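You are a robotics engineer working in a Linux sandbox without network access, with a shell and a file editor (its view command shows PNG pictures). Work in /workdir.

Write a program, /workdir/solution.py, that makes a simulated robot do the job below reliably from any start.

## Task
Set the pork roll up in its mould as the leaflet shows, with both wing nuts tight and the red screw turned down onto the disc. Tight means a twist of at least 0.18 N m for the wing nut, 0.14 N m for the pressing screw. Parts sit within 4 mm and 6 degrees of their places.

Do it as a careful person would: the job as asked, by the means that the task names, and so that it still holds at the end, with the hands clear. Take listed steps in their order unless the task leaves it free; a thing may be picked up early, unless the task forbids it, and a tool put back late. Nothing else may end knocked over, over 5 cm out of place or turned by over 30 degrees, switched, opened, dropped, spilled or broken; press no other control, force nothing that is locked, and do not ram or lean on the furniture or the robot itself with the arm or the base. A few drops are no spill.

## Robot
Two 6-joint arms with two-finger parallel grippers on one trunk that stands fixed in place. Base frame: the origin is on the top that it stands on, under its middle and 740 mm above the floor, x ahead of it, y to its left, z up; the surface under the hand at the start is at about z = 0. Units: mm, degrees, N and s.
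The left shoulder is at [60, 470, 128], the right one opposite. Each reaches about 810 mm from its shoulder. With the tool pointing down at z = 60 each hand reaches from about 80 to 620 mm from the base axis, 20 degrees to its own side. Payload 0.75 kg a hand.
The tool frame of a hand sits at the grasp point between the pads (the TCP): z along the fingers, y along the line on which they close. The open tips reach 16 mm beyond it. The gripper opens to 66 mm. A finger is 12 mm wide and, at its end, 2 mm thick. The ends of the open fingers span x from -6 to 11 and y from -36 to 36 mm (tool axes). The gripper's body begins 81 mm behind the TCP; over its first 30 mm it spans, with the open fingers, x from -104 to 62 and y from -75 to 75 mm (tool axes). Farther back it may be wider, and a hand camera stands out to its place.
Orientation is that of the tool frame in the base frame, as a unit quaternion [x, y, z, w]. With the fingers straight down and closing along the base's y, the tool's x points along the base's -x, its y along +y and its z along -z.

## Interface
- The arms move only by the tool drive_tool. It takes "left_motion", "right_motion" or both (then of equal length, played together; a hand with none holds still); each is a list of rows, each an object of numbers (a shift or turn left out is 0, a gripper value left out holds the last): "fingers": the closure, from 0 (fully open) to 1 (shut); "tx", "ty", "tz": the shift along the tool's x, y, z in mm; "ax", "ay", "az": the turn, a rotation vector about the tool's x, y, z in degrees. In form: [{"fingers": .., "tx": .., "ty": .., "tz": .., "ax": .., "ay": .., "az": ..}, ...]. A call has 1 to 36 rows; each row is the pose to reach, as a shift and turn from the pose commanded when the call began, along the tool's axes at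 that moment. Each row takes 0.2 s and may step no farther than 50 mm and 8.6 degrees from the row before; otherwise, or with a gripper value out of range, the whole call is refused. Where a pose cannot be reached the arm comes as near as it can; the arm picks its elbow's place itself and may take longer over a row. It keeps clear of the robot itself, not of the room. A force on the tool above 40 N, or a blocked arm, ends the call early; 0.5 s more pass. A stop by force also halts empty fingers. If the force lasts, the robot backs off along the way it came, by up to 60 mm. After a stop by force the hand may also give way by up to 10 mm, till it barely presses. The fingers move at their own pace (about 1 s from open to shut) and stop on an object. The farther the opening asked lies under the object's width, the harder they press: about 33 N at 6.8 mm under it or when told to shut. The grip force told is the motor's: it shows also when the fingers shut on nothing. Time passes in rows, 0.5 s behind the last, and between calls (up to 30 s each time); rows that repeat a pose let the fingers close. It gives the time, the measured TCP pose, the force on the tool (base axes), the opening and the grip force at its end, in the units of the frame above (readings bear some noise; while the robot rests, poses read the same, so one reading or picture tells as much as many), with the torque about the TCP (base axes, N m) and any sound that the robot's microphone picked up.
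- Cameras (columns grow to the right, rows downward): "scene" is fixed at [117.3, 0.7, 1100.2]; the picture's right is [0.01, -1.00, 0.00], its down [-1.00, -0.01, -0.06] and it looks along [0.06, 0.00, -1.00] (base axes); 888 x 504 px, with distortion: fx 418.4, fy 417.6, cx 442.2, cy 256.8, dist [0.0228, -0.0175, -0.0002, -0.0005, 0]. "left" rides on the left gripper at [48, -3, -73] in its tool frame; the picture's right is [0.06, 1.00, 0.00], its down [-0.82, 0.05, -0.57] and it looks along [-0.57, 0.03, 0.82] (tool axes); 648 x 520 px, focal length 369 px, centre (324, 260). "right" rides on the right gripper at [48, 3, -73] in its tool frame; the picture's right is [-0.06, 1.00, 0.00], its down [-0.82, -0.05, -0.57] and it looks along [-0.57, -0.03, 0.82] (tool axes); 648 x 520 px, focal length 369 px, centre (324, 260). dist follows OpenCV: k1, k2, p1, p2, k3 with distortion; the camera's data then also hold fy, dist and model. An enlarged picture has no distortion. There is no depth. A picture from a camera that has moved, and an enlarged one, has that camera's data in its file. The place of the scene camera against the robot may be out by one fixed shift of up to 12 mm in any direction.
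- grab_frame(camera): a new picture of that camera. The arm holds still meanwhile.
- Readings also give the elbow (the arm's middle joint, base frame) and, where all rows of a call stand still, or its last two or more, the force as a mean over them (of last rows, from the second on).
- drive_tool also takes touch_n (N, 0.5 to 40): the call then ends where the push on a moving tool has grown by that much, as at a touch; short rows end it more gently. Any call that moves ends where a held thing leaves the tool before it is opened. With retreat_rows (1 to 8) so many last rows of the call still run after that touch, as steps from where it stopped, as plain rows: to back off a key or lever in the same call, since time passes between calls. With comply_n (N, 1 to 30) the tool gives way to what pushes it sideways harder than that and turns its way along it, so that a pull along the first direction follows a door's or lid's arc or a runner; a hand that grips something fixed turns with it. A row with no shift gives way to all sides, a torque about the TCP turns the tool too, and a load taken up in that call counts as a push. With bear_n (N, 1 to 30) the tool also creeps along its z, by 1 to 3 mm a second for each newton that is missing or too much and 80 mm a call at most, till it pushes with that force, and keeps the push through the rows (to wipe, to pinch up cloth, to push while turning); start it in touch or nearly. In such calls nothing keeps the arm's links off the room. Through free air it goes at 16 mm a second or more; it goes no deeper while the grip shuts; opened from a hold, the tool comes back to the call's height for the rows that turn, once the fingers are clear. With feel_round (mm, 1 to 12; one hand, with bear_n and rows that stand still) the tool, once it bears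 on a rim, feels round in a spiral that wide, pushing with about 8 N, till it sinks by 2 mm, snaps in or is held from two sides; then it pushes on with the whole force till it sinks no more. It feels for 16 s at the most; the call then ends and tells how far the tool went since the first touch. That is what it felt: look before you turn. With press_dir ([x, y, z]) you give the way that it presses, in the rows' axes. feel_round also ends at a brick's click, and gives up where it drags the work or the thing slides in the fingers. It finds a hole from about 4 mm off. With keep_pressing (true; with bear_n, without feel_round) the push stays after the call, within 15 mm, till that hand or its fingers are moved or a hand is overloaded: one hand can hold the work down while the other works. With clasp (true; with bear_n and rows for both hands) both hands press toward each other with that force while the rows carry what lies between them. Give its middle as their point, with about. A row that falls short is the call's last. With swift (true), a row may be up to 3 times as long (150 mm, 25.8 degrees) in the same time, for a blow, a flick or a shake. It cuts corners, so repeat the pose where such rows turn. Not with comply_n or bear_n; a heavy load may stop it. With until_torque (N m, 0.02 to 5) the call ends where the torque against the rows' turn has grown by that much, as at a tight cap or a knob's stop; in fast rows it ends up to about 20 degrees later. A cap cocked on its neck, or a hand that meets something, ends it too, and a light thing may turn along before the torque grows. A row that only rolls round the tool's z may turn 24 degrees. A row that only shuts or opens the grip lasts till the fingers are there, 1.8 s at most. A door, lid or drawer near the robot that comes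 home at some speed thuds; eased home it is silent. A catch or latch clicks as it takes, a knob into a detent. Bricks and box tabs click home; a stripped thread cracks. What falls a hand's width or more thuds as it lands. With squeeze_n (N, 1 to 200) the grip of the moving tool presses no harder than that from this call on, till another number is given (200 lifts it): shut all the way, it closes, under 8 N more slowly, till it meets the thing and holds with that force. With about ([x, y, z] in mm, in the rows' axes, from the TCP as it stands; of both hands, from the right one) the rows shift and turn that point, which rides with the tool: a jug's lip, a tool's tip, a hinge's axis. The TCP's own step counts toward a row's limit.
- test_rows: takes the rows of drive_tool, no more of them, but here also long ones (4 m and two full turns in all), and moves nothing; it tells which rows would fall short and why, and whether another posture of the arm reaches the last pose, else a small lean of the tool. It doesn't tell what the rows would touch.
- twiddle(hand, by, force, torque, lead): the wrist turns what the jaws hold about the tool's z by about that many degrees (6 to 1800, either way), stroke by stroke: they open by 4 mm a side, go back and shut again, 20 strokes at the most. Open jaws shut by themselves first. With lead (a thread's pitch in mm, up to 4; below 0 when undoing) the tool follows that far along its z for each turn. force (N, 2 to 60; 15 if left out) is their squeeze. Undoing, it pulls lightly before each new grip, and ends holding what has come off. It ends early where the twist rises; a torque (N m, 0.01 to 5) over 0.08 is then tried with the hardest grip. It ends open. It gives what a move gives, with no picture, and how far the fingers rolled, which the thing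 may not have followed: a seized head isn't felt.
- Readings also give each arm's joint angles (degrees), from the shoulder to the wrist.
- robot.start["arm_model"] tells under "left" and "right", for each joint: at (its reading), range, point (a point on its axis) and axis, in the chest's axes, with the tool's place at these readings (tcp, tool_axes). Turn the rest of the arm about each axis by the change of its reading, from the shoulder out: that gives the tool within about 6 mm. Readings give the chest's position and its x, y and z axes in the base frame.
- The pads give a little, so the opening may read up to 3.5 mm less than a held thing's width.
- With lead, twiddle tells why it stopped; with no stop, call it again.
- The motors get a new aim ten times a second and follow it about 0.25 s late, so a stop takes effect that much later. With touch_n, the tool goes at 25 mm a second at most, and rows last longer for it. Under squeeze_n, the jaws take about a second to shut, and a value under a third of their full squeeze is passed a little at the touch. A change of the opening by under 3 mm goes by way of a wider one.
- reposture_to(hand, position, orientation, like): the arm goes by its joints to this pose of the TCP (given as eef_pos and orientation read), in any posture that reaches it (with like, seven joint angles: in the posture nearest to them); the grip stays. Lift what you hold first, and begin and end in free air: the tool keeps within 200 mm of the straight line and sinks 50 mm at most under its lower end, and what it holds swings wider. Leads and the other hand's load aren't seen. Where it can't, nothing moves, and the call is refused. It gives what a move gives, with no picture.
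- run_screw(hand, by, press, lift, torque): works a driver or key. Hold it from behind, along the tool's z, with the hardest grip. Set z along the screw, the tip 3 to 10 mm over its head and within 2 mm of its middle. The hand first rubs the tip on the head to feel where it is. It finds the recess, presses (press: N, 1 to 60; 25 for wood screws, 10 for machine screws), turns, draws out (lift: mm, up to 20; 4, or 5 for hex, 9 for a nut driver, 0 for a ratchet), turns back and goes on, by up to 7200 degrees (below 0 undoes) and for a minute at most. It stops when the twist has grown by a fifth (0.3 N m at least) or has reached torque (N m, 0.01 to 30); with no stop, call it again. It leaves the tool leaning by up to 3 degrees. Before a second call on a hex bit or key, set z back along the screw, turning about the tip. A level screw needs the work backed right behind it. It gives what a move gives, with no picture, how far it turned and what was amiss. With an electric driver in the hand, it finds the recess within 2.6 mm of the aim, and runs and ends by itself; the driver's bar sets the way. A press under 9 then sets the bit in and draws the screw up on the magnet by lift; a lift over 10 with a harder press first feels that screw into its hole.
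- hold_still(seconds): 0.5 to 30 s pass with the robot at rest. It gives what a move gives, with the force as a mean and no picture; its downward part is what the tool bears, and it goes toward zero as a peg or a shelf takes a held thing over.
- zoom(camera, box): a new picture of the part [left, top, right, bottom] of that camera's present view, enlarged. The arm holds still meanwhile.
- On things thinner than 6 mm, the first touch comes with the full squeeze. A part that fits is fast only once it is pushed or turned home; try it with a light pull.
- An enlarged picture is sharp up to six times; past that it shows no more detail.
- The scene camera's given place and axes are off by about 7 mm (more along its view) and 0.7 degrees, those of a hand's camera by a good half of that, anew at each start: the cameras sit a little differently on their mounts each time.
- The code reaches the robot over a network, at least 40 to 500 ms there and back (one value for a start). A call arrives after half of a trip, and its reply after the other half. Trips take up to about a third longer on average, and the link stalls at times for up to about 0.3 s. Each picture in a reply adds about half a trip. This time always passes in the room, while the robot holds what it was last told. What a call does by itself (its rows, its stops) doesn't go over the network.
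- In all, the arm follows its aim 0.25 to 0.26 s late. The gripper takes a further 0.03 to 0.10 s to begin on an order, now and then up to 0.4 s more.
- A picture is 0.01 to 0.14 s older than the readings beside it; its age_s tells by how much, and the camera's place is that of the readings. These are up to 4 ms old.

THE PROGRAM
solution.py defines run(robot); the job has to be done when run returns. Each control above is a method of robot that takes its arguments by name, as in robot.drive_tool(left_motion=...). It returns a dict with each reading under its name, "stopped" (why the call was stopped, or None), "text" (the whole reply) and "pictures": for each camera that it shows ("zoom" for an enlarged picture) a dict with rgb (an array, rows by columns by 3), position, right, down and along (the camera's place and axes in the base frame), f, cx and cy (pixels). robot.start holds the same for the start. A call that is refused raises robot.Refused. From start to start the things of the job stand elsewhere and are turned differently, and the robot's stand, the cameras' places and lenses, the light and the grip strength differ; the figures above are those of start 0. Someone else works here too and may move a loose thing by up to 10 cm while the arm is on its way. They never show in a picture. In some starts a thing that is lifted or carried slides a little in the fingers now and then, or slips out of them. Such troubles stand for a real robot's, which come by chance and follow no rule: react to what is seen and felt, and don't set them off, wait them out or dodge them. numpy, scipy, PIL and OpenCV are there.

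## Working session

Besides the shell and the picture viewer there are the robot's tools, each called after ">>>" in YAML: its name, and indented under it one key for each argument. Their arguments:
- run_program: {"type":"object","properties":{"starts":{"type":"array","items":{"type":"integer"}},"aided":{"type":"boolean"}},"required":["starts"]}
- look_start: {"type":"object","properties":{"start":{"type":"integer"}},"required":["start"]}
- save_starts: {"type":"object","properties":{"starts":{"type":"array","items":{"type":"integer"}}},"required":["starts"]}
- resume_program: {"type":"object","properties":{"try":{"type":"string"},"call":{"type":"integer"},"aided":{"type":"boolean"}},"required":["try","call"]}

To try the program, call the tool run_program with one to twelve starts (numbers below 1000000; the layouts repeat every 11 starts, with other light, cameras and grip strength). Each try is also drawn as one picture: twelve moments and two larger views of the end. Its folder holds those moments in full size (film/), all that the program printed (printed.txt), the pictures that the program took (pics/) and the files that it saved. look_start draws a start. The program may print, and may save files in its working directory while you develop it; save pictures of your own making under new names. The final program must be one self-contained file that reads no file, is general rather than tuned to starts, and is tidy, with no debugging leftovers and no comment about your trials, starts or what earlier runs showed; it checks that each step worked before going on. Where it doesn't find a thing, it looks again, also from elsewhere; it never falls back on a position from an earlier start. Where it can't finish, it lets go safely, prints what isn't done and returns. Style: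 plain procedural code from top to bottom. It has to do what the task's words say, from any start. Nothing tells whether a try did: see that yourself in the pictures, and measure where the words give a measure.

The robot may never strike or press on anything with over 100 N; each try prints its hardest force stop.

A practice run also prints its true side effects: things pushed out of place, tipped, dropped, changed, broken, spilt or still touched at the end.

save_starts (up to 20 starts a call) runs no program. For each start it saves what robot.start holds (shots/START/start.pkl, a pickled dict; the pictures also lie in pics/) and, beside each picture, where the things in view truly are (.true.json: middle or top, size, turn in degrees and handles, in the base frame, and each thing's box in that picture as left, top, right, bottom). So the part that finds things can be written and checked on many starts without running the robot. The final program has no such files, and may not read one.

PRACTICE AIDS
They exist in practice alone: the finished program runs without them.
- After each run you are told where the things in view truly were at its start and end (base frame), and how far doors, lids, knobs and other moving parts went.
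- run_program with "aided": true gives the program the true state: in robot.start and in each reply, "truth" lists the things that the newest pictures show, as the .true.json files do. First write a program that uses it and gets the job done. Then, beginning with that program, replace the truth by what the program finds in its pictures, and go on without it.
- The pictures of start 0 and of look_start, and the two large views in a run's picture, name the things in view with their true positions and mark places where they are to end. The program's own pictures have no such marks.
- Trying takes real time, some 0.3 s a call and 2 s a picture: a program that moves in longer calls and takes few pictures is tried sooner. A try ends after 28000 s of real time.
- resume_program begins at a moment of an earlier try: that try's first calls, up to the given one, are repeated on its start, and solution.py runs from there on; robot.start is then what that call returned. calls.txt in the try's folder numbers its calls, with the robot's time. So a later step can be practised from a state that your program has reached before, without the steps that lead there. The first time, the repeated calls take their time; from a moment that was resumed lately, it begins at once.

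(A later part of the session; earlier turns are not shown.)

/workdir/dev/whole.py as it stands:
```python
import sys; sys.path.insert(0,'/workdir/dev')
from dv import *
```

```bash
cd /workdir; for s in 40 47 49 44; do echo == $s; grep -E "RELAY|shut|in hand|TROUBLE|STOP|TRUTH|thought|RESULT|felt|lowered" runs/043_start$s/log.txt | sed 's/  */ /g; s/ T \[.*open/ open/; s/ pos \[[^]]*\]//; s/ view [0-9]*//' | cut -c1-150; done | head -190
```

```text
== 40
[45] RELAY nut 38.6 0.0 0 right [ 380. -150.]
[59] shut right off [ 0.87 -0.08 -0.57] [-0.23 -0.42 -0.35] F [5.4 8.8 0.3] open 38.3 21.0 q6 60.7
[60] in hand (kept 0.55) nut share 0.96 82 moved [-0.23 0.52 0.21 0.03 0.13 0.1 ] at [346.82 -38.23 -0.28] tilt 0.35
[62] in hand (kept 0.13) nut share 0.95 83 moved [-0.12 0. -1.64 0.02 -0.09 0.01] at [345.94 -39.68 24.59] tilt 0.30
[64] in hand (kept 0.95) nut share 0.95 84 moved [ 0.06 0.03 -0.2 0.05 -0.09 -0. ] at [ 378.24 -149.87 7.87] tilt 0.87
[73] lowered right off [ 0.91 0.83 -0.36] [-0.03 -0.45 0.15] F [-0.1 1.3 10. ] open 38.2 21.7 q6 -3.4
[78] TRUTH nut [([383.0, -151.0, 12.0], -45.0, 0)]
[78] thought [ 381.05 -148.99] -45.36646550719618
[78] RELAY nut 38.6 0.0 30 right [ 380. -240.]
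[90] shut right off [-1.06 0.04 -2.72] [-0.33 0.25 0.13] F [-4.4 -5. 1. ] open 38.2 21.1 q6 -2.6
[91] in hand (kept 0.40) nut share 0.81 81 moved [ 0.35 0.68 -0.37 -0.02 -0.3 0.16] at [ 379.27 -148.04 0.62] tilt 0.16
[93] in hand (kept 0.73) nut share 0.76 80 moved [-0.12 -0.07 0.39 -0.01 0.21 -0.11] at [ 378.69 -148.36 24.73] tilt 0.31
[95] in hand (kept 0.79) nut share 0.83 81 moved [ 0.04 0. -0.01 -0.01 0.19 0.04] at [ 379.11 -239.17 8.11] tilt 1.10
[98] lowered right off [-0.25 0.52 0.96] [-0.31 -0.36 0.07] F [ 0.8 0.3 10. ] open 38.2 20.8 q6 0.5
[103] TRUTH nut [([382.0, -241.0, 12.0], -60.0, 0)]
[103] thought [ 379.81 -239.29] -60.1369432032191
[103] RELAY nut 18 0.0 30 right [ 350. -210.]
[114] shut right off [ 0.31 0.77 -1.25] [ 0.37 -0.28 -0.22] F [-0.1 -0.1 3.9] open 16.8 21.2 q6 -56.7
[115] in hand (kept 0.29) nut share 0.97 90 moved [ 0.73 0.49 -0.47 -0.02 0.58 0.31] at [ 380.43 -240.36 0.84] tilt 0.46
[116] TROUBLE the nut is not in the fingers
[117] STOP drive_tool stopped in row 2 (right hand): the held thing left the tool; the commanded pose is now the measured one
== 47
[45] RELAY nut 38.6 0.0 0 right [ 230. -270.]
[56] shut right off [-0.78 0.92 -0.07] [ 0.46 -0.03 0.09] F [-1.8 -4.1 -0.8] open 38.1 30.4 q6 82.4
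[57] in hand (kept 0.35) nut share 0.97 89 moved [ 0.51 0.46 -0.13 -0.19 0.18 0.12] at [ 150.86 -149.01 0.05] tilt 0.31
[59] in hand (kept 0.94) nut share 0.96 90 moved [ 0.07 0. -0.04 -0.06 -0.26 -0.06] at [ 150.02 -148.95 25.19] tilt 0.48
[61] in hand (kept 0.93) nut share 0.93 90 moved [ 0.06 0.03 0.14 -0.04 -0.31 0.05] at [ 228.94 -267.84 12.57] tilt 0.49
[69] lowered right off [ 0.37 2.23 -0.22] [-0.29 -0.59 0.08] F [-2.7 -0.7 15. ] open 38.1 29.8 q6 5.3
[74] TRUTH nut [([232.0, -270.0, 12.0], -45.0, 0)]
[74] thought [ 230.48 -267.43] -45.04677487432261
[74] RELAY nut 38.6 0.0 30 right [ 260. -300.]
[85] shut right off [-0.51 -0.92 -0.81] [0.01 0.53 0.04] F [-0.8 -0.8 1.4] open 38.0 30.4 q6 3.4
[86] in hand (kept 0.39) nut share 0.85 85 moved [ 0.01 0.51 0.61 -0.06 -0.89 -0.14] at [ 229.74 -267.79 -0.39] tilt 0.37
[88] in hand (kept 0.81) nut share 0.82 85 moved [ 0.09 -0.02 -0.31 -0.01 -0.34 -0.13] at [ 229.44 -268.46 24.82] tilt 0.46
[90] in hand (kept 0.79) nut share 0.79 85 moved [-0.03 -0.03 -0. 0.04 -0.25 -0.08] at [ 260.72 -297.5 17.15] tilt 1.12
[93] lowered right off [ 0.06 -0.14 -0.44] [ 0.01 -0.01 0.13] F [ 0.1 0. 12.2] open 38.0 30.2 q6 -1.7
[98] TRUTH nut [([262.0, -302.0, 12.0], -45.0, 0)]
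[98] thought [ 260.07 -300.15] -45.04697736210749
[98] RELAY nut 18 0.0 30 right [ 230. -270.]
[108] shut right off [-0.28 0.05 -1.06] [ 0.14 -0.02 0.08] F [-0.8 1.1 4.1] open 16.8 30.3 q6 -45.9
[109] in hand (kept 0.51) nut share 0.93 95 moved [ 0.1 0.35 0.14 -0.05 1.36 0.06] at [ 260.59 -300.96 -0.02] tilt 1.34
[111] in hand (kept 0.92) nut share 0.89 95 moved [-0.02 -0.01 0.1 -0.08 0.59 0.04] at [ 259.8 -300.41 25.49] tilt 1.72
[113] in hand (kept 0.44) nut share 0.69 94 moved [-0.27 0.53 0.55 0.19 0.41 -5.46] at [ 228.63 -270.15 15.76] tilt 2.53
[117] lowered right off [ 0.2 0.75 -0.33] [ 0.07 -0.22 0.11] F [-1.5 -0.6 15. ] open 16.7 30.5 q6 5.5
[122] TRUTH nut [([232.0, -272.0, 12.0], -127.0, 0)]
[122] thought [ 230.26 -269.22] 50.50654224918303
== 49
[45] RELAY nut 38.6 0.0 0 right [ 380. -270.]
[53] shut right off [-0.37 1.16 -0.18] [-0.09 0.16 0.16] F [-1.8 -2.5 4. ] open 38.1 32.5 q6 56.3
[54] in hand (kept 0.40) nut share 0.95 87 moved [ 0.59 0.35 -0.21 -0.06 -0.2 0.11] at [ 360.18 -233.39 0.34] tilt 0.15
[56] in hand (kept 0.94) nut share 0.94 87 moved [-0.05 -0. 0.11 -0.04 -0.15 -0.04] at [ 358.04 -235.34 22.18] tilt 0.54
[58] in hand (kept 0.98) nut share 0.98 87 moved [-0.11 0. 0.23 -0.03 -0.17 -0.03] at [ 380.76 -266.14 18.21] tilt 0.86
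[63] lowered right off [2.34 1.44 0.38] [-0.04 -0.45 -0.02] F [ 0.2 -0.3 13.6] open 38.1 33.3 q6 5.0
[68] TRUTH nut [([387.0, -272.0, 12.0], -61.0, 0)]
[68] thought [ 382.54 -268.42] -60.178921533685475
[68] RELAY nut 38.6 0.0 30 right [ 290. -240.]
[79] shut right off [0.19 0.67 0.82] [-0.04 -0.29 0.05] F [2. 1.2 7.5] open 38.1 33.0 q6 4.7
[80] in hand (kept 0.53) nut share 0.95 84 moved [ 0.41 0.38 -0.13 -0.08 0.37 -0.1 ] at [ 381.48 -267.89 0.41] tilt 0.15
[82] in hand (kept 0.89) nut share 0.89 84 moved [ 0.05 0.01 -0.08 -0.07 -0.09 -0.07] at [ 379.75 -269.12 22.33] tilt 0.65
[84] in hand (kept 0.88) nut share 0.88 84 moved [ 0.07 0.05 -0.14 -0.04 -0.01 -0.02] at [ 289.37 -239.28 9.91] tilt 0.70
[87] lowered right off [-0.75 -0.52 0.3 ] [ 0.02 0.19 -0.42] F [-7.6 -6.5 8.2] open 38.1 32.9 q6 3.0
[91] TRUTH nut [([294.0, -243.0, 12.0], -46.0, 0)]
[91] thought [ 289.17 -240.58] -44.96059058928892
[91] RELAY nut 18 0.0 30 right [ 350. -270.]
[106] shut right off [-0.41 0.84 -1.03] [ 0.21 0.03 -0. ] F [-1.7 -0.1 1.2] open 17.1 32.2 q6 -46.8
[107] in hand (kept 0.36) nut share 1.00 93 moved [-0.08 0.45 -0.29 -0.37 0.11 -0.31] at [ 289.59 -241.01 0.41] tilt 0.33
[109] in hand (kept 0.99) nut share 0.98 93 moved [ 0. 0.05 -0.01 -0.26 -0.04 -0.11] at [ 287.78 -241.9 24.28] tilt 0.87
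[111] in hand (kept 0.94) nut share 0.91 93 moved [ 0.01 0.09 0.02 -0.28 -0.18 -0.16] at [ 348.59 -269.32 15.84] tilt 0.82
[116] lowered right off [1.05 0.57 0.63] [-0.07 -0.2 -0.37] F [ 1.5 1.3 11.2] open 17.1 32.9 q6 5.7
[121] TRUTH nut [([356.0, -273.0, 12.0], -150.0, 0)]
[121] thought [ 351.09 -269.39] 30.642003096105775
== 44
[45] RELAY nut 38.6 0.0 0 right [ 290. -270.]
[54] shut right off [ 0.06 -0.36 -0.75] [ 0.49 0.07 -0.14] F [-1.4 -1.6 5.9] open 38.4 21.1 q6 82.8
[55] in hand (kept 0.68) nut share 0.97 87 moved [-0.22 0.33 0.05 -0.13 0.07 0.26] at [ 250.65 -142.88 -0.03] tilt 0.39
[57] in hand (kept 0.97) nut share 0.97 87 moved [ 0. -0.02 0.07 -0.11 -0.21 -0. ] at [ 249.9 -143.39 24.03] tilt 0.57
[59] in hand (kept 0.13) nut share 0.92 91 moved [-0.11 -0. -1.63 -0.02 -0.3 -0.03] at [ 290.31 -267.35 12.09] tilt 0.29
[65] lowered right off [ 0.06 -1.1 -0.5 ] [ 0.1 -0.05 -0.06] F [-0.5 -0.8 10.8] open 38.3 20.9 q6 -2.9
[70] TRUTH nut [([291.0, -270.0, 12.0], -45.0, 0)]
[70] thought [ 290.11 -271.12] -44.99536509112867
[70] RELAY nut 38.6 0.0 30 right [ 230. -120.]
[79] shut right off [ 0.65 -0.67 0.01] [0.21 0.33 0.19] F [-1.8 -1.9 5.8] open 38.2 21.0 q6 -1.3
[80] in hand (kept 0.68) nut share 0.82 82 moved [-0.13 0.36 0.28 -0.04 -0.35 0.03] at [ 290.27 -271.81 -0.23] tilt 0.26
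[82] in hand (kept 0.71) nut share 0.73 82 moved [-0.05 0. 0.14 -0.03 0. 0.01] at [ 291.48 -270.91 24.78] tilt 0.35
[84] in hand (kept 0.72) nut share 0.70 83 moved [ 0.38 0.04 -0.81 -0.05 0.37 0.09] at [ 229.58 -124.27 18.52] tilt 0.49
[88] lowered right off [-0.23 -0.08 -0.02] [ 0.16 0.01 -0.01] F [-1.8 -3.1 8.2] open 38.2 21.0 q6 33.8
[93] TRUTH nut [([230.0, -119.0, 12.0], -74.0, 0)]
[93] thought [ 229.79 -120.16] -74.50921639652891
[93] RELAY nut 18 0.0 30 right [ 230. -180.]
[105] shut right off [0.99 0.12 1.23] [-0.2 -0.15 0.11] F [-1.3 -1.8 -0.3] open 17.1 20.7 q6 88.1
[106] in hand (kept 0.62) nut share 0.86 87 moved [ 0.53 0.27 -0.66 0.06 0.76 -0.18] at [ 231.57 -119.2 1.03] tilt 0.63
[108] in hand (kept 0.83) nut share 0.83 88 moved [ 0.02 0.02 0.07 -0.05 0.34 -0.05] at [ 231.01 -119.1 27.05] tilt 1.12
[110] in hand (kept 0.90) nut share 0.92 87 moved [-0.24 0.03 0.46 -0.11 -0.04 -0.12] at [ 230.93 -179.95 15.07] tilt 0.15
[113] lowered right off [-1.63 -0.86 0.9 ] [-0.08 -0.15 -0.1 ] F [ 1.3 2.2 10.4] open 17.1 21.3 q6 1.2
[118] TRUTH nut [([229.0, -180.0, 12.0], 60.0, 0)]
[118] thought [ 228.37 -180.81] 59.65162297440382
[118] RELAY crossbar 28 35.0 0 right [ 350. -270.]
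[129] shut right off [1.46 1.91 0.06] [-0.16 0.11 -0.39] F [-5.5 -6.5 0.7] open 27.8 20.6 q6 138.6
[130] in hand (kept 0.36) crossbar share 0.91 102 moved [-0.78 0.36 -0.29 0.08 -0.18 -0.24] at [334.49 -76.29 0.44] tilt 0.11
[132] in hand (kept 0.91) crossbar share 0.89 102 moved [-0.04 0.03 0.03 0.05 -0.03 -0.01] at [333.76 -77.37 20.37] tilt 0.98
[134] in hand (kept 0.50) crossbar share 0.94 103 moved [-0.61 -0.03 0.35 -0.02 -3.73 0.01] at [ 348.1 -268.6 5.97] tilt 3.52
[137] lowered right off [ 0.52 -0.25 0.24] [0.06 0.12 0.35] F [-0.6 -0.1 8.2] open 27.8 21.2 q6 -45.1
[142] TRUTH crossbar [([351.0, -269.0, 5.0], 89.0, 0)]
[142] thought [ 350.33 -270.29] 89.15771423899827
[142] RELAY crossbar 28 -50.0 8 right [ 380. -240.]
[151] shut right off [ 0.21 0.4 -1.2 ] [-0.05 0.23 -0.11] F [-1.7 -1.5 2.1] open 27.9 21.2 q6 -50.2
[152] in hand (kept 0.73) crossbar share 0.97 176 moved [-0.25 0.26 -0.01 -0.02 -0.22 0.22] at [ 350.2 -270.09 0.02] tilt 0.06
[154] in hand (kept 0.16) crossbar share 0.96 176 moved [-0.01 0.04 0.84 0.02 9.17 -0.1 ] at [ 347.22 -273.39 11.78] tilt 9.44
[156] in hand (kept 0.19) crossbar share 0.98 172 moved [ 0.24 -0.02 2.39 -0.04 5.31 -0.07] at [ 376.4 -242.38 6.48] tilt 5.24
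[159] lowered right off [-0.57 -0.13 -0.3 ] [-0.45 -0.11 -0.19] F [-4.6 -1.4 7. ] open 28.2 20.9 q6 -67.9
[164] TRUTH crossbar [([380.0, -239.0, 5.0], 91.0, 0)]
[164] thought [ 379.07 -240.1 ] 90.57904520086825
[179] shut right off [-0.56 -1.52 -0.98] [ 0.07 -0.02 -0.08] F [ 4.6 4.1 -0.3] open 27.8 21.0 q6 -63.2
[180] in hand (kept 0.78) crossbar share 1.00 130 moved [-0.02 0.27 0.18 -0.06 -0.12 0.09] at [ 378.57 -240.63 -0.22] tilt 0.15
[182] in hand (kept 0.99) crossbar share 0.96 127 moved [-0.47 0.05 0.61 -0.02 -0.3 0.07] at [ 377.01 -241.6 20.95] tilt 0.32
[184] in hand (kept 0.41) crossbar share 1.00 125 moved [ 0.57 0.12 1.55 -0.08 -1.25 -0.1 ] at [241.52 40.9 166.48] tilt 0.45
[193] lowered right off [ 1.1 -2.15 8.6 ] [ 0.08 -1.19 -0.18] F [4. 9.3 7.2] open 27.8 20.7 q6 -18.8
[194] felt 1.5 0.0 right off [ 1.7 -1.25 0.5 ] [-0. -0.78 -0.17] F [ -4.1 -11.4 -1.2] open 27.8 21.7 q6 -18.8
[195] felt 0.7 1.6 right off [ 2.6 -0.14 0.7 ] [ 0.25 -0.86 -0.11] F [-4.3 -9.1 0.5] open 27.8 21.3 q6 -18.8
[196] felt -1.3 1.5 right off [ 2.51 -0.15 0.7 ] [ 0.16 -1.11 -0.18] F [ 5. 9.4 13.2] open 27.8 21.2 q6 -18.8
[197] felt -2.2 -0.6 right off [ 2.4 -0.35 0.7 ] [ 0.33 -1.59 -0.12] F [ 3.6 6.5 11.2] open 27.8 20.7 q6 -18.8
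[198] felt -0.4 -2.5 right off [ 1.7 -2.04 0.41] [ 0.33 -1.6 -0.12] F [ 3.8 11. 11.5] open 27.8 21.2 q6 -18.8
[199] felt 2.3 -1.6 right off [ 1.8 -1.95 0.31] [ 0.17 -1.11 -0.03] F [-3.5 -9.2 -0.7] open 27.8 21.3 q6 -18.7
[200] felt 2.6 1.5 right off [ 2.6 -0.26 0.3 ] [ 0.17 -0.78 -0.1 ] F [ -4.3 -11.9 -0.3] open 27.8 21.1 q6 -18.7
[201] felt -0.3 3.2 right off [ 2.7 -0.05 0.31] [ 0.33 -0.78 -0.11] F [-2.3 -7.7 2.4] open 27.8 21.4 q6 -18.7
[202] felt -3.3 1.2 right off [2.6 0.06 0.4 ] [ 0.57 -1.51 -0.13] F [ 5.5 10.4 13.6] open 27.8 20.8 q6 -18.7
[203] felt -2.7 -2.7 right off [ 1.71 -2.45 0.22] [ 0.59 -1.35 0.11] F [ 5.2 11.8 12.5] open 27.8 20.8 q6 -18.5
[204] felt 1.4 -3.8 right off [ 1.49 -3.35 0.41] [ 0.08 -1.03 -0.19] F [-3.4 -5.8 -0.4] open 27.8 21.0 q6 -18.9
[205] felt 4.2 -0.4 right off [ 2.4 -2.64 0.22] [-0. -0.94 -0.18] F [-4.7 -8.7 1.9] open 27.8 21.0 q6 -19.0
[206] felt 2.2 3.9 right off [4.2 1.56 0.4 ] [ 0.07 -0.87 -0.34] F [ -4.4 -11.7 0.5] open 27.8 21.0 q6 -19.1
[207] felt -2.7 3.9 right off [4. 1.47 0.5 ] [ 0.39 -1.35 -0.36] F [ 3.9 8.5 13.5] open 27.8 21.0 q6 -19.1
[207] RESULT [2.7 0. ] False
[210] in hand (kept 0.69) crossbar share 0.96 124 moved [-0.57 0.07 0.8 -0.06 0.99 0.11] at [242.71 38.16 177.87] tilt 1.44
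[219] lowered right off [-1.43 -0.07 7.9 ] [ 0.28 -1.09 -0.12] F [ 5.1 13.2 6.2] open 27.8 20.6 q6 -18.2
[220] felt 1.5 0.0 right off [-1.32 -0.88 -0.28] [ 0.19 -0.36 -0.19] F [-4. -8.6 -2.2] open 27.8 20.9 q6 -18.2
[221] felt 0.7 1.6 right off [-0.41 2.31 -0.3 ] [ 0.19 -0.36 -0.18] F [ -4.4 -11.3 -4.4] open 27.8 21.1 q6 -18.2
[222] felt -1.3 1.5 right off [-1.41 1.51 -0.41] [-0.11 -0.52 0.16] F [ 1.3 4.4 -2.6] open 27.8 20.9 q6 -17.8
[223] felt -2.2 -0.6 right off [-2.43 0.03 -0.09] [ 0.37 -0.52 -0.04] F [ 2.6 4.8 -2. ] open 27.8 21.0 q6 -17.9
[224] felt -0.4 -2.5 right off [-4.23 -1.97 -0.19] [ 0.04 -0.36 -0.02] F [ 3.8 8.3 -1. ] open 27.8 20.9 q6 -17.9
[225] felt 2.3 -1.6 right off [-0.92 0.12 -0.39] [-0.07 -0.6 -0.33] F [ -4.6 -11.7 -4.2] open 27.8 20.9 q6 -18.4
[226] felt 2.6 1.5 right off [0.59 1.72 0.01] [-0.05 0.05 -0.08] F [ -4.6 -11.9 -5.1] open 27.8 20.8 q6 -18.1
[227] felt -0.3 3.2 right off [ 0.87 1.21 -0.28] [ 0.2 -0.04 -0.02] F [2. 7. 4.4] open 27.8 21.1 q6 -18.0
[228] felt -3.3 1.2 right off [-2.52 0.33 -0.3 ] [ 0.04 -0.52 -0.02] F [ 6. 11.4 2.1] open 27.8 21.7 q6 -17.9
[229] felt -2.7 -2.7 right off [-4.72 -2.57 -0.38] [ 0.19 -0.52 -0.19] F [ 4.1 15. 4.8] open 27.8 20.8 q6 -17.9
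[230] felt 1.4 -3.8 right off [-4.73 -2.77 -0.4 ] [-0.05 -0.93 -0.18] F [-3. -6.5 1.9] open 27.8 20.8 q6 -18.1
[231] felt 4.2 -0.4 right off [-0.84 -0.38 -0.29] [-0.07 -0.28 -0.33] F [ -5.5 -10.7 -3.3] open 27.8 21.1 q6 -18.4
[232] felt 2.2 3.9 right off [ 1.59 -0.02 -3.26] [0.04 0.61 0.16] F [ -4.5 -12.5 -4.3] open 27.8 20.7 q6 -18.1
[233] felt -2.7 3.9 right off [ 1.5 -0.12 -4.76] [-0.1 0.61 0.4 ] F [ 5.7 10.8 1.2] open 27.8 20.6 q6 -17.9
[234] lowered right off [ 1.36 -0.7 0.34] [ 0.03 0.28 -0.03] F [ 5.8 12.9 0.5] open 27.8 20.7 q6 -18.4
[234] RESULT [-1.92 1.9 ] True
[237] in hand (kept 0.94) crossbar share 0.95 124 moved [ 0.07 -0.03 -0.11 0.01 0.2 -0. ] at [239.5 38.32 179.34] tilt 0.98
[243] lowered right off [ 0.06 -0.35 7.97] [ 0.63 -1. -0.58] F [3.4 5.5 5.8] open 27.8 21.0 q6 -18.8
[244] felt 1.5 0.0 right off [-0.14 0.63 -0.15] [ 0.3 -0.84 -0.71] F [ -3.6 -11.4 0.4] open 27.8 21.3 q6 -18.9
[245] felt 0.7 1.6 right off [-0.71 2.59 -6.47] [-0.35 -0.2 -0.67] F [-0.9 -2.6 -2. ] open 27.8 21.3 q6 -19.0
[246] lowered right off [-0.83 2.12 -0.15] [ 0.22 -0.6 -0.73] F [ 5.1 16.3 2.2] open 27.8 20.8 q6 -19.0
[246] RESULT [ 0.02 -2.7 ] True
[249] in hand (kept 0.86) crossbar share 0.98 124 moved [-0.08 -0.01 0.18 -0.01 0.46 0.06] at [240.1 37.42 177.67] tilt 1.14
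[258] lowered right off [-0.89 -0.2 -4.94] [-0.35 0.5 0.19] F [ 4.9 13.5 1.5] open 27.8 21.3 q6 -19.0
[259] lowered right off [-0.96 -0.35 -0.65] [-0.19 0.02 0.17] F [3.1 9.7 4.3] open 27.8 20.9 q6 -19.2
[259] RESULT [1.89 1.93] True
[262] in hand (kept 0.98) crossbar share 0.98 124 moved [ 0.01 0. 0.02 0.03 -0.1 0.01] at [240.85 37.76 177.05] tilt 0.57
[270] lowered right off [-0.93 0.35 7.63] [ 0.2 -1.52 0.04] F [ 3.1 11.4 7.2] open 27.8 21.1 q6 -18.3
[271] felt 1.5 0.0 right off [-0.32 0.43 -0.57] [-0.1 -0.95 -0.66] F [ -6.2 -10.7 -2. ] open 27.8 21.3 q6 -19.0
[272] felt 0.7 1.6 right off [-0.12 0.85 -0.57] [-0.17 -0.87 -0.49] F [ -4.5 -11.2 -1.5] open 27.8 20.7 q6 -19.0
[273] felt -1.3 1.5 right off [-0.12 0.75 -0.57] [-0.09 -1.12 -0.5 ] F [-0.6 -1. 5.1] open 27.8 21.4 q6 -19.0
[274] felt -2.2 -0.6 right off [-0.51 -0.55 -0.37] [ 0. -1.52 -0.43] F [ 4.4 12.2 12.4] open 27.8 20.8 q6 -19.0
[275] felt -0.4 -2.5 right off [-0.72 -1.06 -0.47] [-0.08 -1.44 -0.42] F [0. 0.9 3.4] open 27.8 20.9 q6 -19.0
[276] felt 2.3 -1.6 right off [-0.22 -1.76 -0.45] [-0.18 -1.03 -0.66] F [-4.7 -9.3 -2.7] open 27.8 20.9 q6 -19.2
[277] felt 2.6 1.5 right off [ 3.01 0.29 -6.14] [-0.16 -0.38 -0.25] F [ -4.2 -10.1 -5.7] open 27.8 20.7 q6 -19.1
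[278] lowered right off [ 2.17 -0.39 -0.34] [ 0.01 -0.71 -0.21] F [ 5.6 14.6 4.4] open 27.8 21.2 q6 -19.1
[278] RESULT [-2.7 -0.04] True
[281] in hand (kept 0.85) crossbar share 0.98 124 moved [ 0.04 0.01 -0.05 0.06 0.8 0.02] at [240.75 36.82 176.6 ] tilt 1.15
[284] lowered right off [ 0.55 -0.01 7.69] [ 0.32 -0.72 0.2 ] F [ 4.2 10.1 5.5] open 27.8 21.0 q6 -19.7
[285] felt 1.5 0.0 right off [ 0.16 -1.3 -0.39] [ 0.24 -0.31 0.21] F [ 0.5 -1.4 5.1] open 27.8 20.7 q6 -19.7
[286] felt 0.7 1.6 right off [ 1.57 2.01 -0.51] [ 0.41 -0.8 0.19] F [ -4.5 -11. -3.5] open 27.8 20.8 q6 -19.7
[287] felt -1.3 1.5 right off [ 1.56 2.01 -0.51] [ 0.41 -0.96 0.19] F [ 5. 9.1 10.3] open 27.8 21.5 q6 -19.7
[288] felt -2.2 -0.6 right off [ 0.04 0. -0.31] [ 0.42 -0.8 0.35] F [ 4.6 11. -0.3] open 27.8 21.2 q6 -19.5
[289] felt -0.4 -2.5 right off [-0.45 -1. -0.3 ] [ 0.42 -0.96 0.35] F [ 2. 5.7 -1.6] open 27.8 21.2 q6 -19.5
[290] felt 2.3 -1.6 right off [ 0.16 -1.49 -0.19] [ 0.08 -0.64 0.22] F [ -4.5 -10.4 -4.4] open 27.8 21.4 q6 -19.9
[291] felt 2.6 1.5 right off [ 2.45 -0.51 -0.28] [ 0.51 -0.39 0.51] F [-4.1 -9.8 -2.4] open 27.8 21.3 q6 -19.5
[292] felt -0.3 3.2 right off [ 1.46 2.69 -0.41] [ 0.35 -0.4 0.53] F [-1.7 -6.2 -0.7] open 27.8 21.1 q6 -19.3
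[293] felt -3.3 1.2 right off [-3.12 1.37 -5.13] [ 0.33 -0.39 0.27] F [ 7.5 15.7 1.3] open 27.8 20.5 q6 -19.1
[294] lowered right off [-2.76 1.48 -0.43] [-0.01 -0.23 0.12] F [1.9 8.6 5.9] open 27.8 20.9 q6 -19.6
[294] RESULT [ 1.95 -1.87] True
[297] in hand (kept 0.98) crossbar share 0.97 124 moved [-0.07 -0.01 0.06 0.03 0.15 0.05] at [241.04 37.85 178.43] tilt 0.89
[306] lowered right off [-2.52 2.26 7.91] [ 0.57 -1.93 -0.48] F [ 5.7 13.4 6. ] open 27.8 21.1 q6 -20.0
[307] felt 1.5 0.0 right off [-2.23 2.74 0.31] [ 0.31 -1.2 -0.53] F [-0.4 0.3 0.5] open 27.8 21.4 q6 -20.2
[308] felt 0.7 1.6 right off [-1.82 3.26 -0.18] [ 0.32 -1.04 -0.37] F [1.2 0.6 1.5] open 27.8 21.0 q6 -19.9
[309] felt -1.3 1.5 right off [-2.33 2.95 -0.39] [ 0.33 -1.04 -0.21] F [3.7 8.7 9.8] open 27.8 21.1 q6 -19.8
```

```bash
cd /workdir; grep -E "RESULT" runs/043_start44/log.txt; grep -c felt runs/043_start44/log.txt; awk -F'[][]' '$2>=112 && $2<=126' runs/043_start40/log.txt | sed 's/  */ /g' | cut -c1-220; sed -n '114,120p' runs/043_start40/calls.txt | cut -c1-300; sed -n '135,140p' runs/042_start41/calls.txt | cut -c1-300
```

```text
[207] RESULT [2.7 0. ] False
[234] RESULT [-1.92  1.9 ] True
[246] RESULT [ 0.02 -2.7 ] True
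[259] RESULT [1.89 1.93] True
[278] RESULT [-2.7  -0.04] True
[294] RESULT [ 1.95 -1.87] True
[320] RESULT [-0.06  2.7 ] False
[342] RESULT [-1.86 -1.96] False
74
[114] shut right pos [ 374.72 -229.82 16.77] off [ 0.31 0.77 -1.25] [ 0.37 -0.28 -0.22] F [-0.1 -0.1 3.9] T [-0.03 0.07 -0.05] open 16.8 21.2 q6 -56.7
[115] in hand (kept 0.29) nut view 115 share 0.97 90 moved [ 0.73 0.49 -0.47 -0.02 0.58 0.31] at [ 380.43 -240.36 0.84] tilt 0.46
[116] TROUBLE the nut is not in the fingers
[117] STOP drive_tool stopped in row 2 (right hand): the held thing left the tool; the commanded pose is now the measured one
[119] way right 18 60 3 2
[123] spot nut 1.87 1.00 n37 373,-242 t0 | 1.29 0.45 n20 368,-232 t89
[123] spot nut 1.71 0.89 n36 374,-243 t0 | 1.21 0.47 n19 368,-241 t89
[124] way right 18 60 3 2
[126] spot nut 1.83 0.95 n66 374,-242 t0 | 1.25 0.52 n42 367,-245 t121
[126] close nut view 126 share 0.95 66 moved [0. 0. 0. 0. 0. 0.] at [ 374.22 -242.14 -0.02] tilt 0.00
114 210.1 s drive_tool
115 210.2 s grab_frame
116 212.2 s drive_tool
117 213.3 s drive_tool
118 214.7 s drive_tool
119 217.0 s drive_tool
120 221.9 s drive_tool
135 257.1 s drive_tool
136 257.1 s grab_frame
137 259.1 s drive_tool
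138 259.9 s drive_tool
139 261.3 s drive_tool
140 263.5 s drive_tool
```

```bash
cd /workdir; for s in 51 49 45; do echo == $s; grep -E "twist|DONE done[4567]" runs/042_start$s/log.txt | sed 's/  */ /g' | cut -c1-130; done
```

```text
== 51
[148] DONE done4 clock 299.5 real 446
[283] twist 0.070 [0.07] lag -1.60 143.5 16.6 [1.0, -2.5, 7.3]
[285] twist 0.010 [0.01] lag -1.40 137.3 16.8 [1.8, -3.1, 5.0]
[287] twist -0.030 [-0.03] lag -0.70 130.6 15.9 [1.4, -3.3, 7.2]
[289] twist 0.100 [0.1] lag -1.90 125.8 15.6 [1.1, -1.7, 6.0]
[291] twist 0.170 [0.17] lag -2.10 120.0 15.7 [-2.4, 3.3, 0.4]
[298] twist 0.162 [0.19, 0.17, 0.14, 0.13, 0.18] lag -1.95 116.1 16.1 [-0.2, -0.3, 2.4]
[305] twist 0.156 [0.16, 0.14, 0.18, 0.18, 0.12] lag -2.00 112.0 16.4 [-0.4, 2.1, 0.5]
[312] twist 0.166 [0.18, 0.15, 0.15, 0.21, 0.14] lag -2.15 107.7 16.8 [1.1, -2.9, 5.5]
[319] twist 0.220 [0.25, 0.24, 0.23, 0.2, 0.18] lag -2.30 103.9 17.0 [-0.5, -1.9, 1.8]
[326] twist 0.258 [0.31, 0.3, 0.26, 0.22, 0.2] lag -2.30 101.9 17.1 [1.0, -1.5, 0.9]
[332] DONE done5 clock 637.9 real 819
[450] twist 0.080 [0.08] lag 1.89 -157.3 16.8 [2.4, 6.3, 0.2]
[452] twist 0.000 [0.0] lag 1.49 -150.9 16.7 [4.8, 10.3, -0.6]
[454] twist -0.040 [-0.04] lag 1.19 -144.6 15.9 [-0.4, 1.1, -1.7]
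[456] twist 0.120 [0.12] lag 2.19 -139.6 15.9 [2.5, 7.0, 0.2]
[463] twist 0.142 [0.14, 0.17, 0.14, 0.14, 0.12] lag 2.19 -133.6 15.8 [-0.8, -0.5, -1.8]
[465] twist 0.170 [0.17] lag 2.34 -128.6 16.2 [3.5, 9.1, -0.2]
[472] twist 0.196 [0.24, 0.23, 0.2, 0.18, 0.13] lag 2.19 -124.7 16.6 [0.2, 1.2, -2.8]
[479] twist 0.176 [0.23, 0.16, 0.17, 0.16, 0.16] lag 2.34 -122.4 16.8 [-0.5, -0.5, -1.7]
[486] twist 0.224 [0.26, 0.24, 0.22, 0.17, 0.23] lag 2.69 -119.3 16.9 [0.5, 3.1, -2.6]
[493] twist 0.260 [0.28, 0.28, 0.28, 0.24, 0.22] lag 2.69 -117.3 17.0 [-0.4, -0.2, -4.7]
[499] DONE done6 clock 930.0 real 1102
[601] twist 0.246 [0.24, 0.27, 0.24, 0.27, 0.21] lag -2.12 9.9 14.1 [-1.1, 2.0, 0.5]
[607] DONE done7 clock 1128.0 real 1265
== 49
[167] DONE done4 clock 352.6 real 495
[301] twist 0.140 [0.14] lag -2.33 155.4 17.1 [2.7, -8.9, 0.1]
[303] twist 0.090 [0.09] lag -1.78 149.6 16.7 [2.9, -7.7, 0.6]
[305] twist 0.010 [0.01] lag -1.38 143.2 16.1 [3.4, -6.2, 0.5]
[307] twist 0.070 [0.07] lag -1.68 137.5 15.7 [2.9, -4.5, 1.2]
[314] twist 0.150 [0.14, 0.17, 0.12, 0.18, 0.14] lag -2.08 131.9 15.7 [2.9, -4.6, 0.7]
[321] twist 0.158 [0.19, 0.11, 0.18, 0.16, 0.15] lag -2.43 127.5 15.8 [0.4, -1.3, 0.5]
[328] twist 0.210 [0.25, 0.22, 0.19, 0.21, 0.18] lag -2.58 123.3 15.8 [2.3, -2.2, 0.3]
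[335] twist 0.224 [0.27, 0.23, 0.2, 0.2, 0.22] lag -2.78 121.5 15.9 [1.4, -1.4, 0.3]
[342] twist 0.234 [0.29, 0.23, 0.24, 0.21, 0.2] lag -2.78 119.5 15.9 [1.1, -1.3, 0.7]
[349] twist 0.254 [0.31, 0.27, 0.24, 0.26, 0.19] lag -2.48 117.2 16.2 [2.7, -3.0, -0.7]
[355] DONE done5 clock 725.4 real 901
[472] twist 0.090 [0.09] lag 1.88 -147.2 16.7 [4.7, 10.3, 0.0]
[474] twist 0.090 [0.09] lag 1.58 -140.9 16.4 [4.3, 10.5, -0.2]
[476] twist 0.020 [0.02] lag 0.98 -134.3 16.2 [2.4, 5.2, 0.3]
[478] twist 0.080 [0.08] lag 1.68 -129.0 15.7 [3.2, 7.5, -0.2]
[485] twist 0.120 [0.15, 0.11, 0.13, 0.12, 0.09] lag 1.88 -123.2 15.7 [0.3, 0.8, -2.6]
[492] twist 0.172 [0.21, 0.18, 0.19, 0.14, 0.14] lag 2.18 -117.5 15.8 [1.2, 1.0, -2.4]
[499] twist 0.186 [0.21, 0.17, 0.18, 0.16, 0.21] lag 2.13 -113.8 15.9 [0.2, 0.5, -3.5]
[506] twist 0.194 [0.23, 0.2, 0.18, 0.17, 0.19] lag 2.38 -111.1 15.8 [0.9, 1.7, -0.2]
[513] twist 0.192 [0.23, 0.19, 0.19, 0.18, 0.17] lag 2.23 -108.4 15.9 [1.1, 3.1, -0.6]
[520] twist 0.216 [0.25, 0.23, 0.19, 0.23, 0.18] lag 2.28 -105.8 16.5 [1.4, 3.7, -0.1]
[527] twist 0.214 [0.26, 0.23, 0.18, 0.22, 0.18] lag 2.18 -103.7 16.5 [0.4, 3.3, -0.4]
[534] twist 0.238 [0.28, 0.24, 0.24, 0.21, 0.22] lag 2.08 -101.6 16.6 [3.3, 8.2, 0.2]
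[541] twist 0.246 [0.28, 0.25, 0.26, 0.22, 0.22] lag 2.28 -99.8 16.7 [-0.2, 0.4, -3.6]
[548] DONE done6 clock 1079.1 real 1234
[672] twist 0.208 [0.23, 0.2, 0.2, 0.23, 0.18] lag -2.34 30.2 14.0 [-0.8, 1.4, 1.0]
[679] DONE done7 clock 1332.3 real 1425
== 45
[143] DONE done4 clock 316.1 real 474
[256] twist 0.060 [0.06] lag 1.72 -138.1 16.8 [3.2, 6.3, 0.0]
[258] twist -0.030 [-0.03] lag 1.32 -131.7 16.6 [2.6, 6.6, -0.7]
[260] twist -0.040 [-0.04] lag 1.22 -125.6 16.2 [3.5, 9.8, -0.2]
[262] twist 0.090 [0.09] lag 1.92 -120.3 16.0 [3.4, 8.2, 0.8]
[269] twist 0.144 [0.17, 0.14, 0.15, 0.14, 0.12] lag 2.22 -114.6 16.1 [0.2, 1.4, -1.1]
[276] twist 0.140 [0.21, 0.13, 0.14, 0.11, 0.11] lag 2.17 -109.5 16.5 [2.6, 10.2, -1.0]
[283] twist 0.210 [0.26, 0.23, 0.2, 0.17, 0.19] lag 2.52 -104.6 16.7 [0.4, 2.5, -2.9]
[290] twist 0.214 [0.25, 0.2, 0.22, 0.22, 0.18] lag 2.52 -102.6 16.8 [1.0, 1.4, -3.1]
[297] twist 0.212 [0.26, 0.24, 0.22, 0.15, 0.19] lag 2.62 -100.7 16.6 [3.1, 6.8, -0.8]
[304] twist 0.256 [0.29, 0.26, 0.27, 0.23, 0.23] lag 2.62 -98.7 16.8 [2.1, 5.8, -0.3]
[310] DONE done5 clock 625.8 real 814
[443] twist 0.040 [0.04] lag -1.44 144.7 17.2 [0.4, -4.4, 7.6]
[445] twist 0.000 [0.0] lag -0.94 138.2 16.5 [-1.3, 4.1, 0.9]
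[447] twist -0.090 [-0.09] lag -0.74 132.0 16.0 [1.3, -3.7, 5.3]
[449] twist 0.100 [0.1] lag -1.74 127.0 15.9 [-0.5, 1.7, 0.7]
[456] twist 0.144 [0.13, 0.12, 0.18, 0.14, 0.15] lag -1.74 121.0 16.0 [-0.2, 2.0, -0.7]
[458] twist 0.170 [0.17] lag -2.39 116.6 16.1 [1.1, -0.9, 2.7]
[465] twist 0.174 [0.18, 0.2, 0.15, 0.18, 0.16] lag -1.84 112.3 16.1 [-0.5, -0.4, 0.9]
[472] twist 0.140 [0.16, 0.15, 0.14, 0.13, 0.12] lag -1.69 108.6 16.7 [3.3, -5.7, 4.3]
[479] twist 0.234 [0.26, 0.25, 0.27, 0.18, 0.21] lag -2.24 103.9 16.7 [1.1, -1.6, 1.0]
[486] twist 0.270 [0.31, 0.28, 0.27, 0.26, 0.23] lag -2.24 101.9 16.7 [1.1, -2.3, 0.8]
[492] DONE done6 clock 999.0 real 1145
[597] twist 0.212 [0.18, 0.23, 0.2, 0.26, 0.19] lag -2.87 25.7 14.1 [-1.3, -0.2, 0.4]
[604] DONE done7 clock 1222.6 real 1319
```

```bash
cd /workdir; cp dev/whole.py solution.py; rm -rf runs/02*/views runs/03[0-8]*/views runs/043*/views
```

```text
(no output)
```

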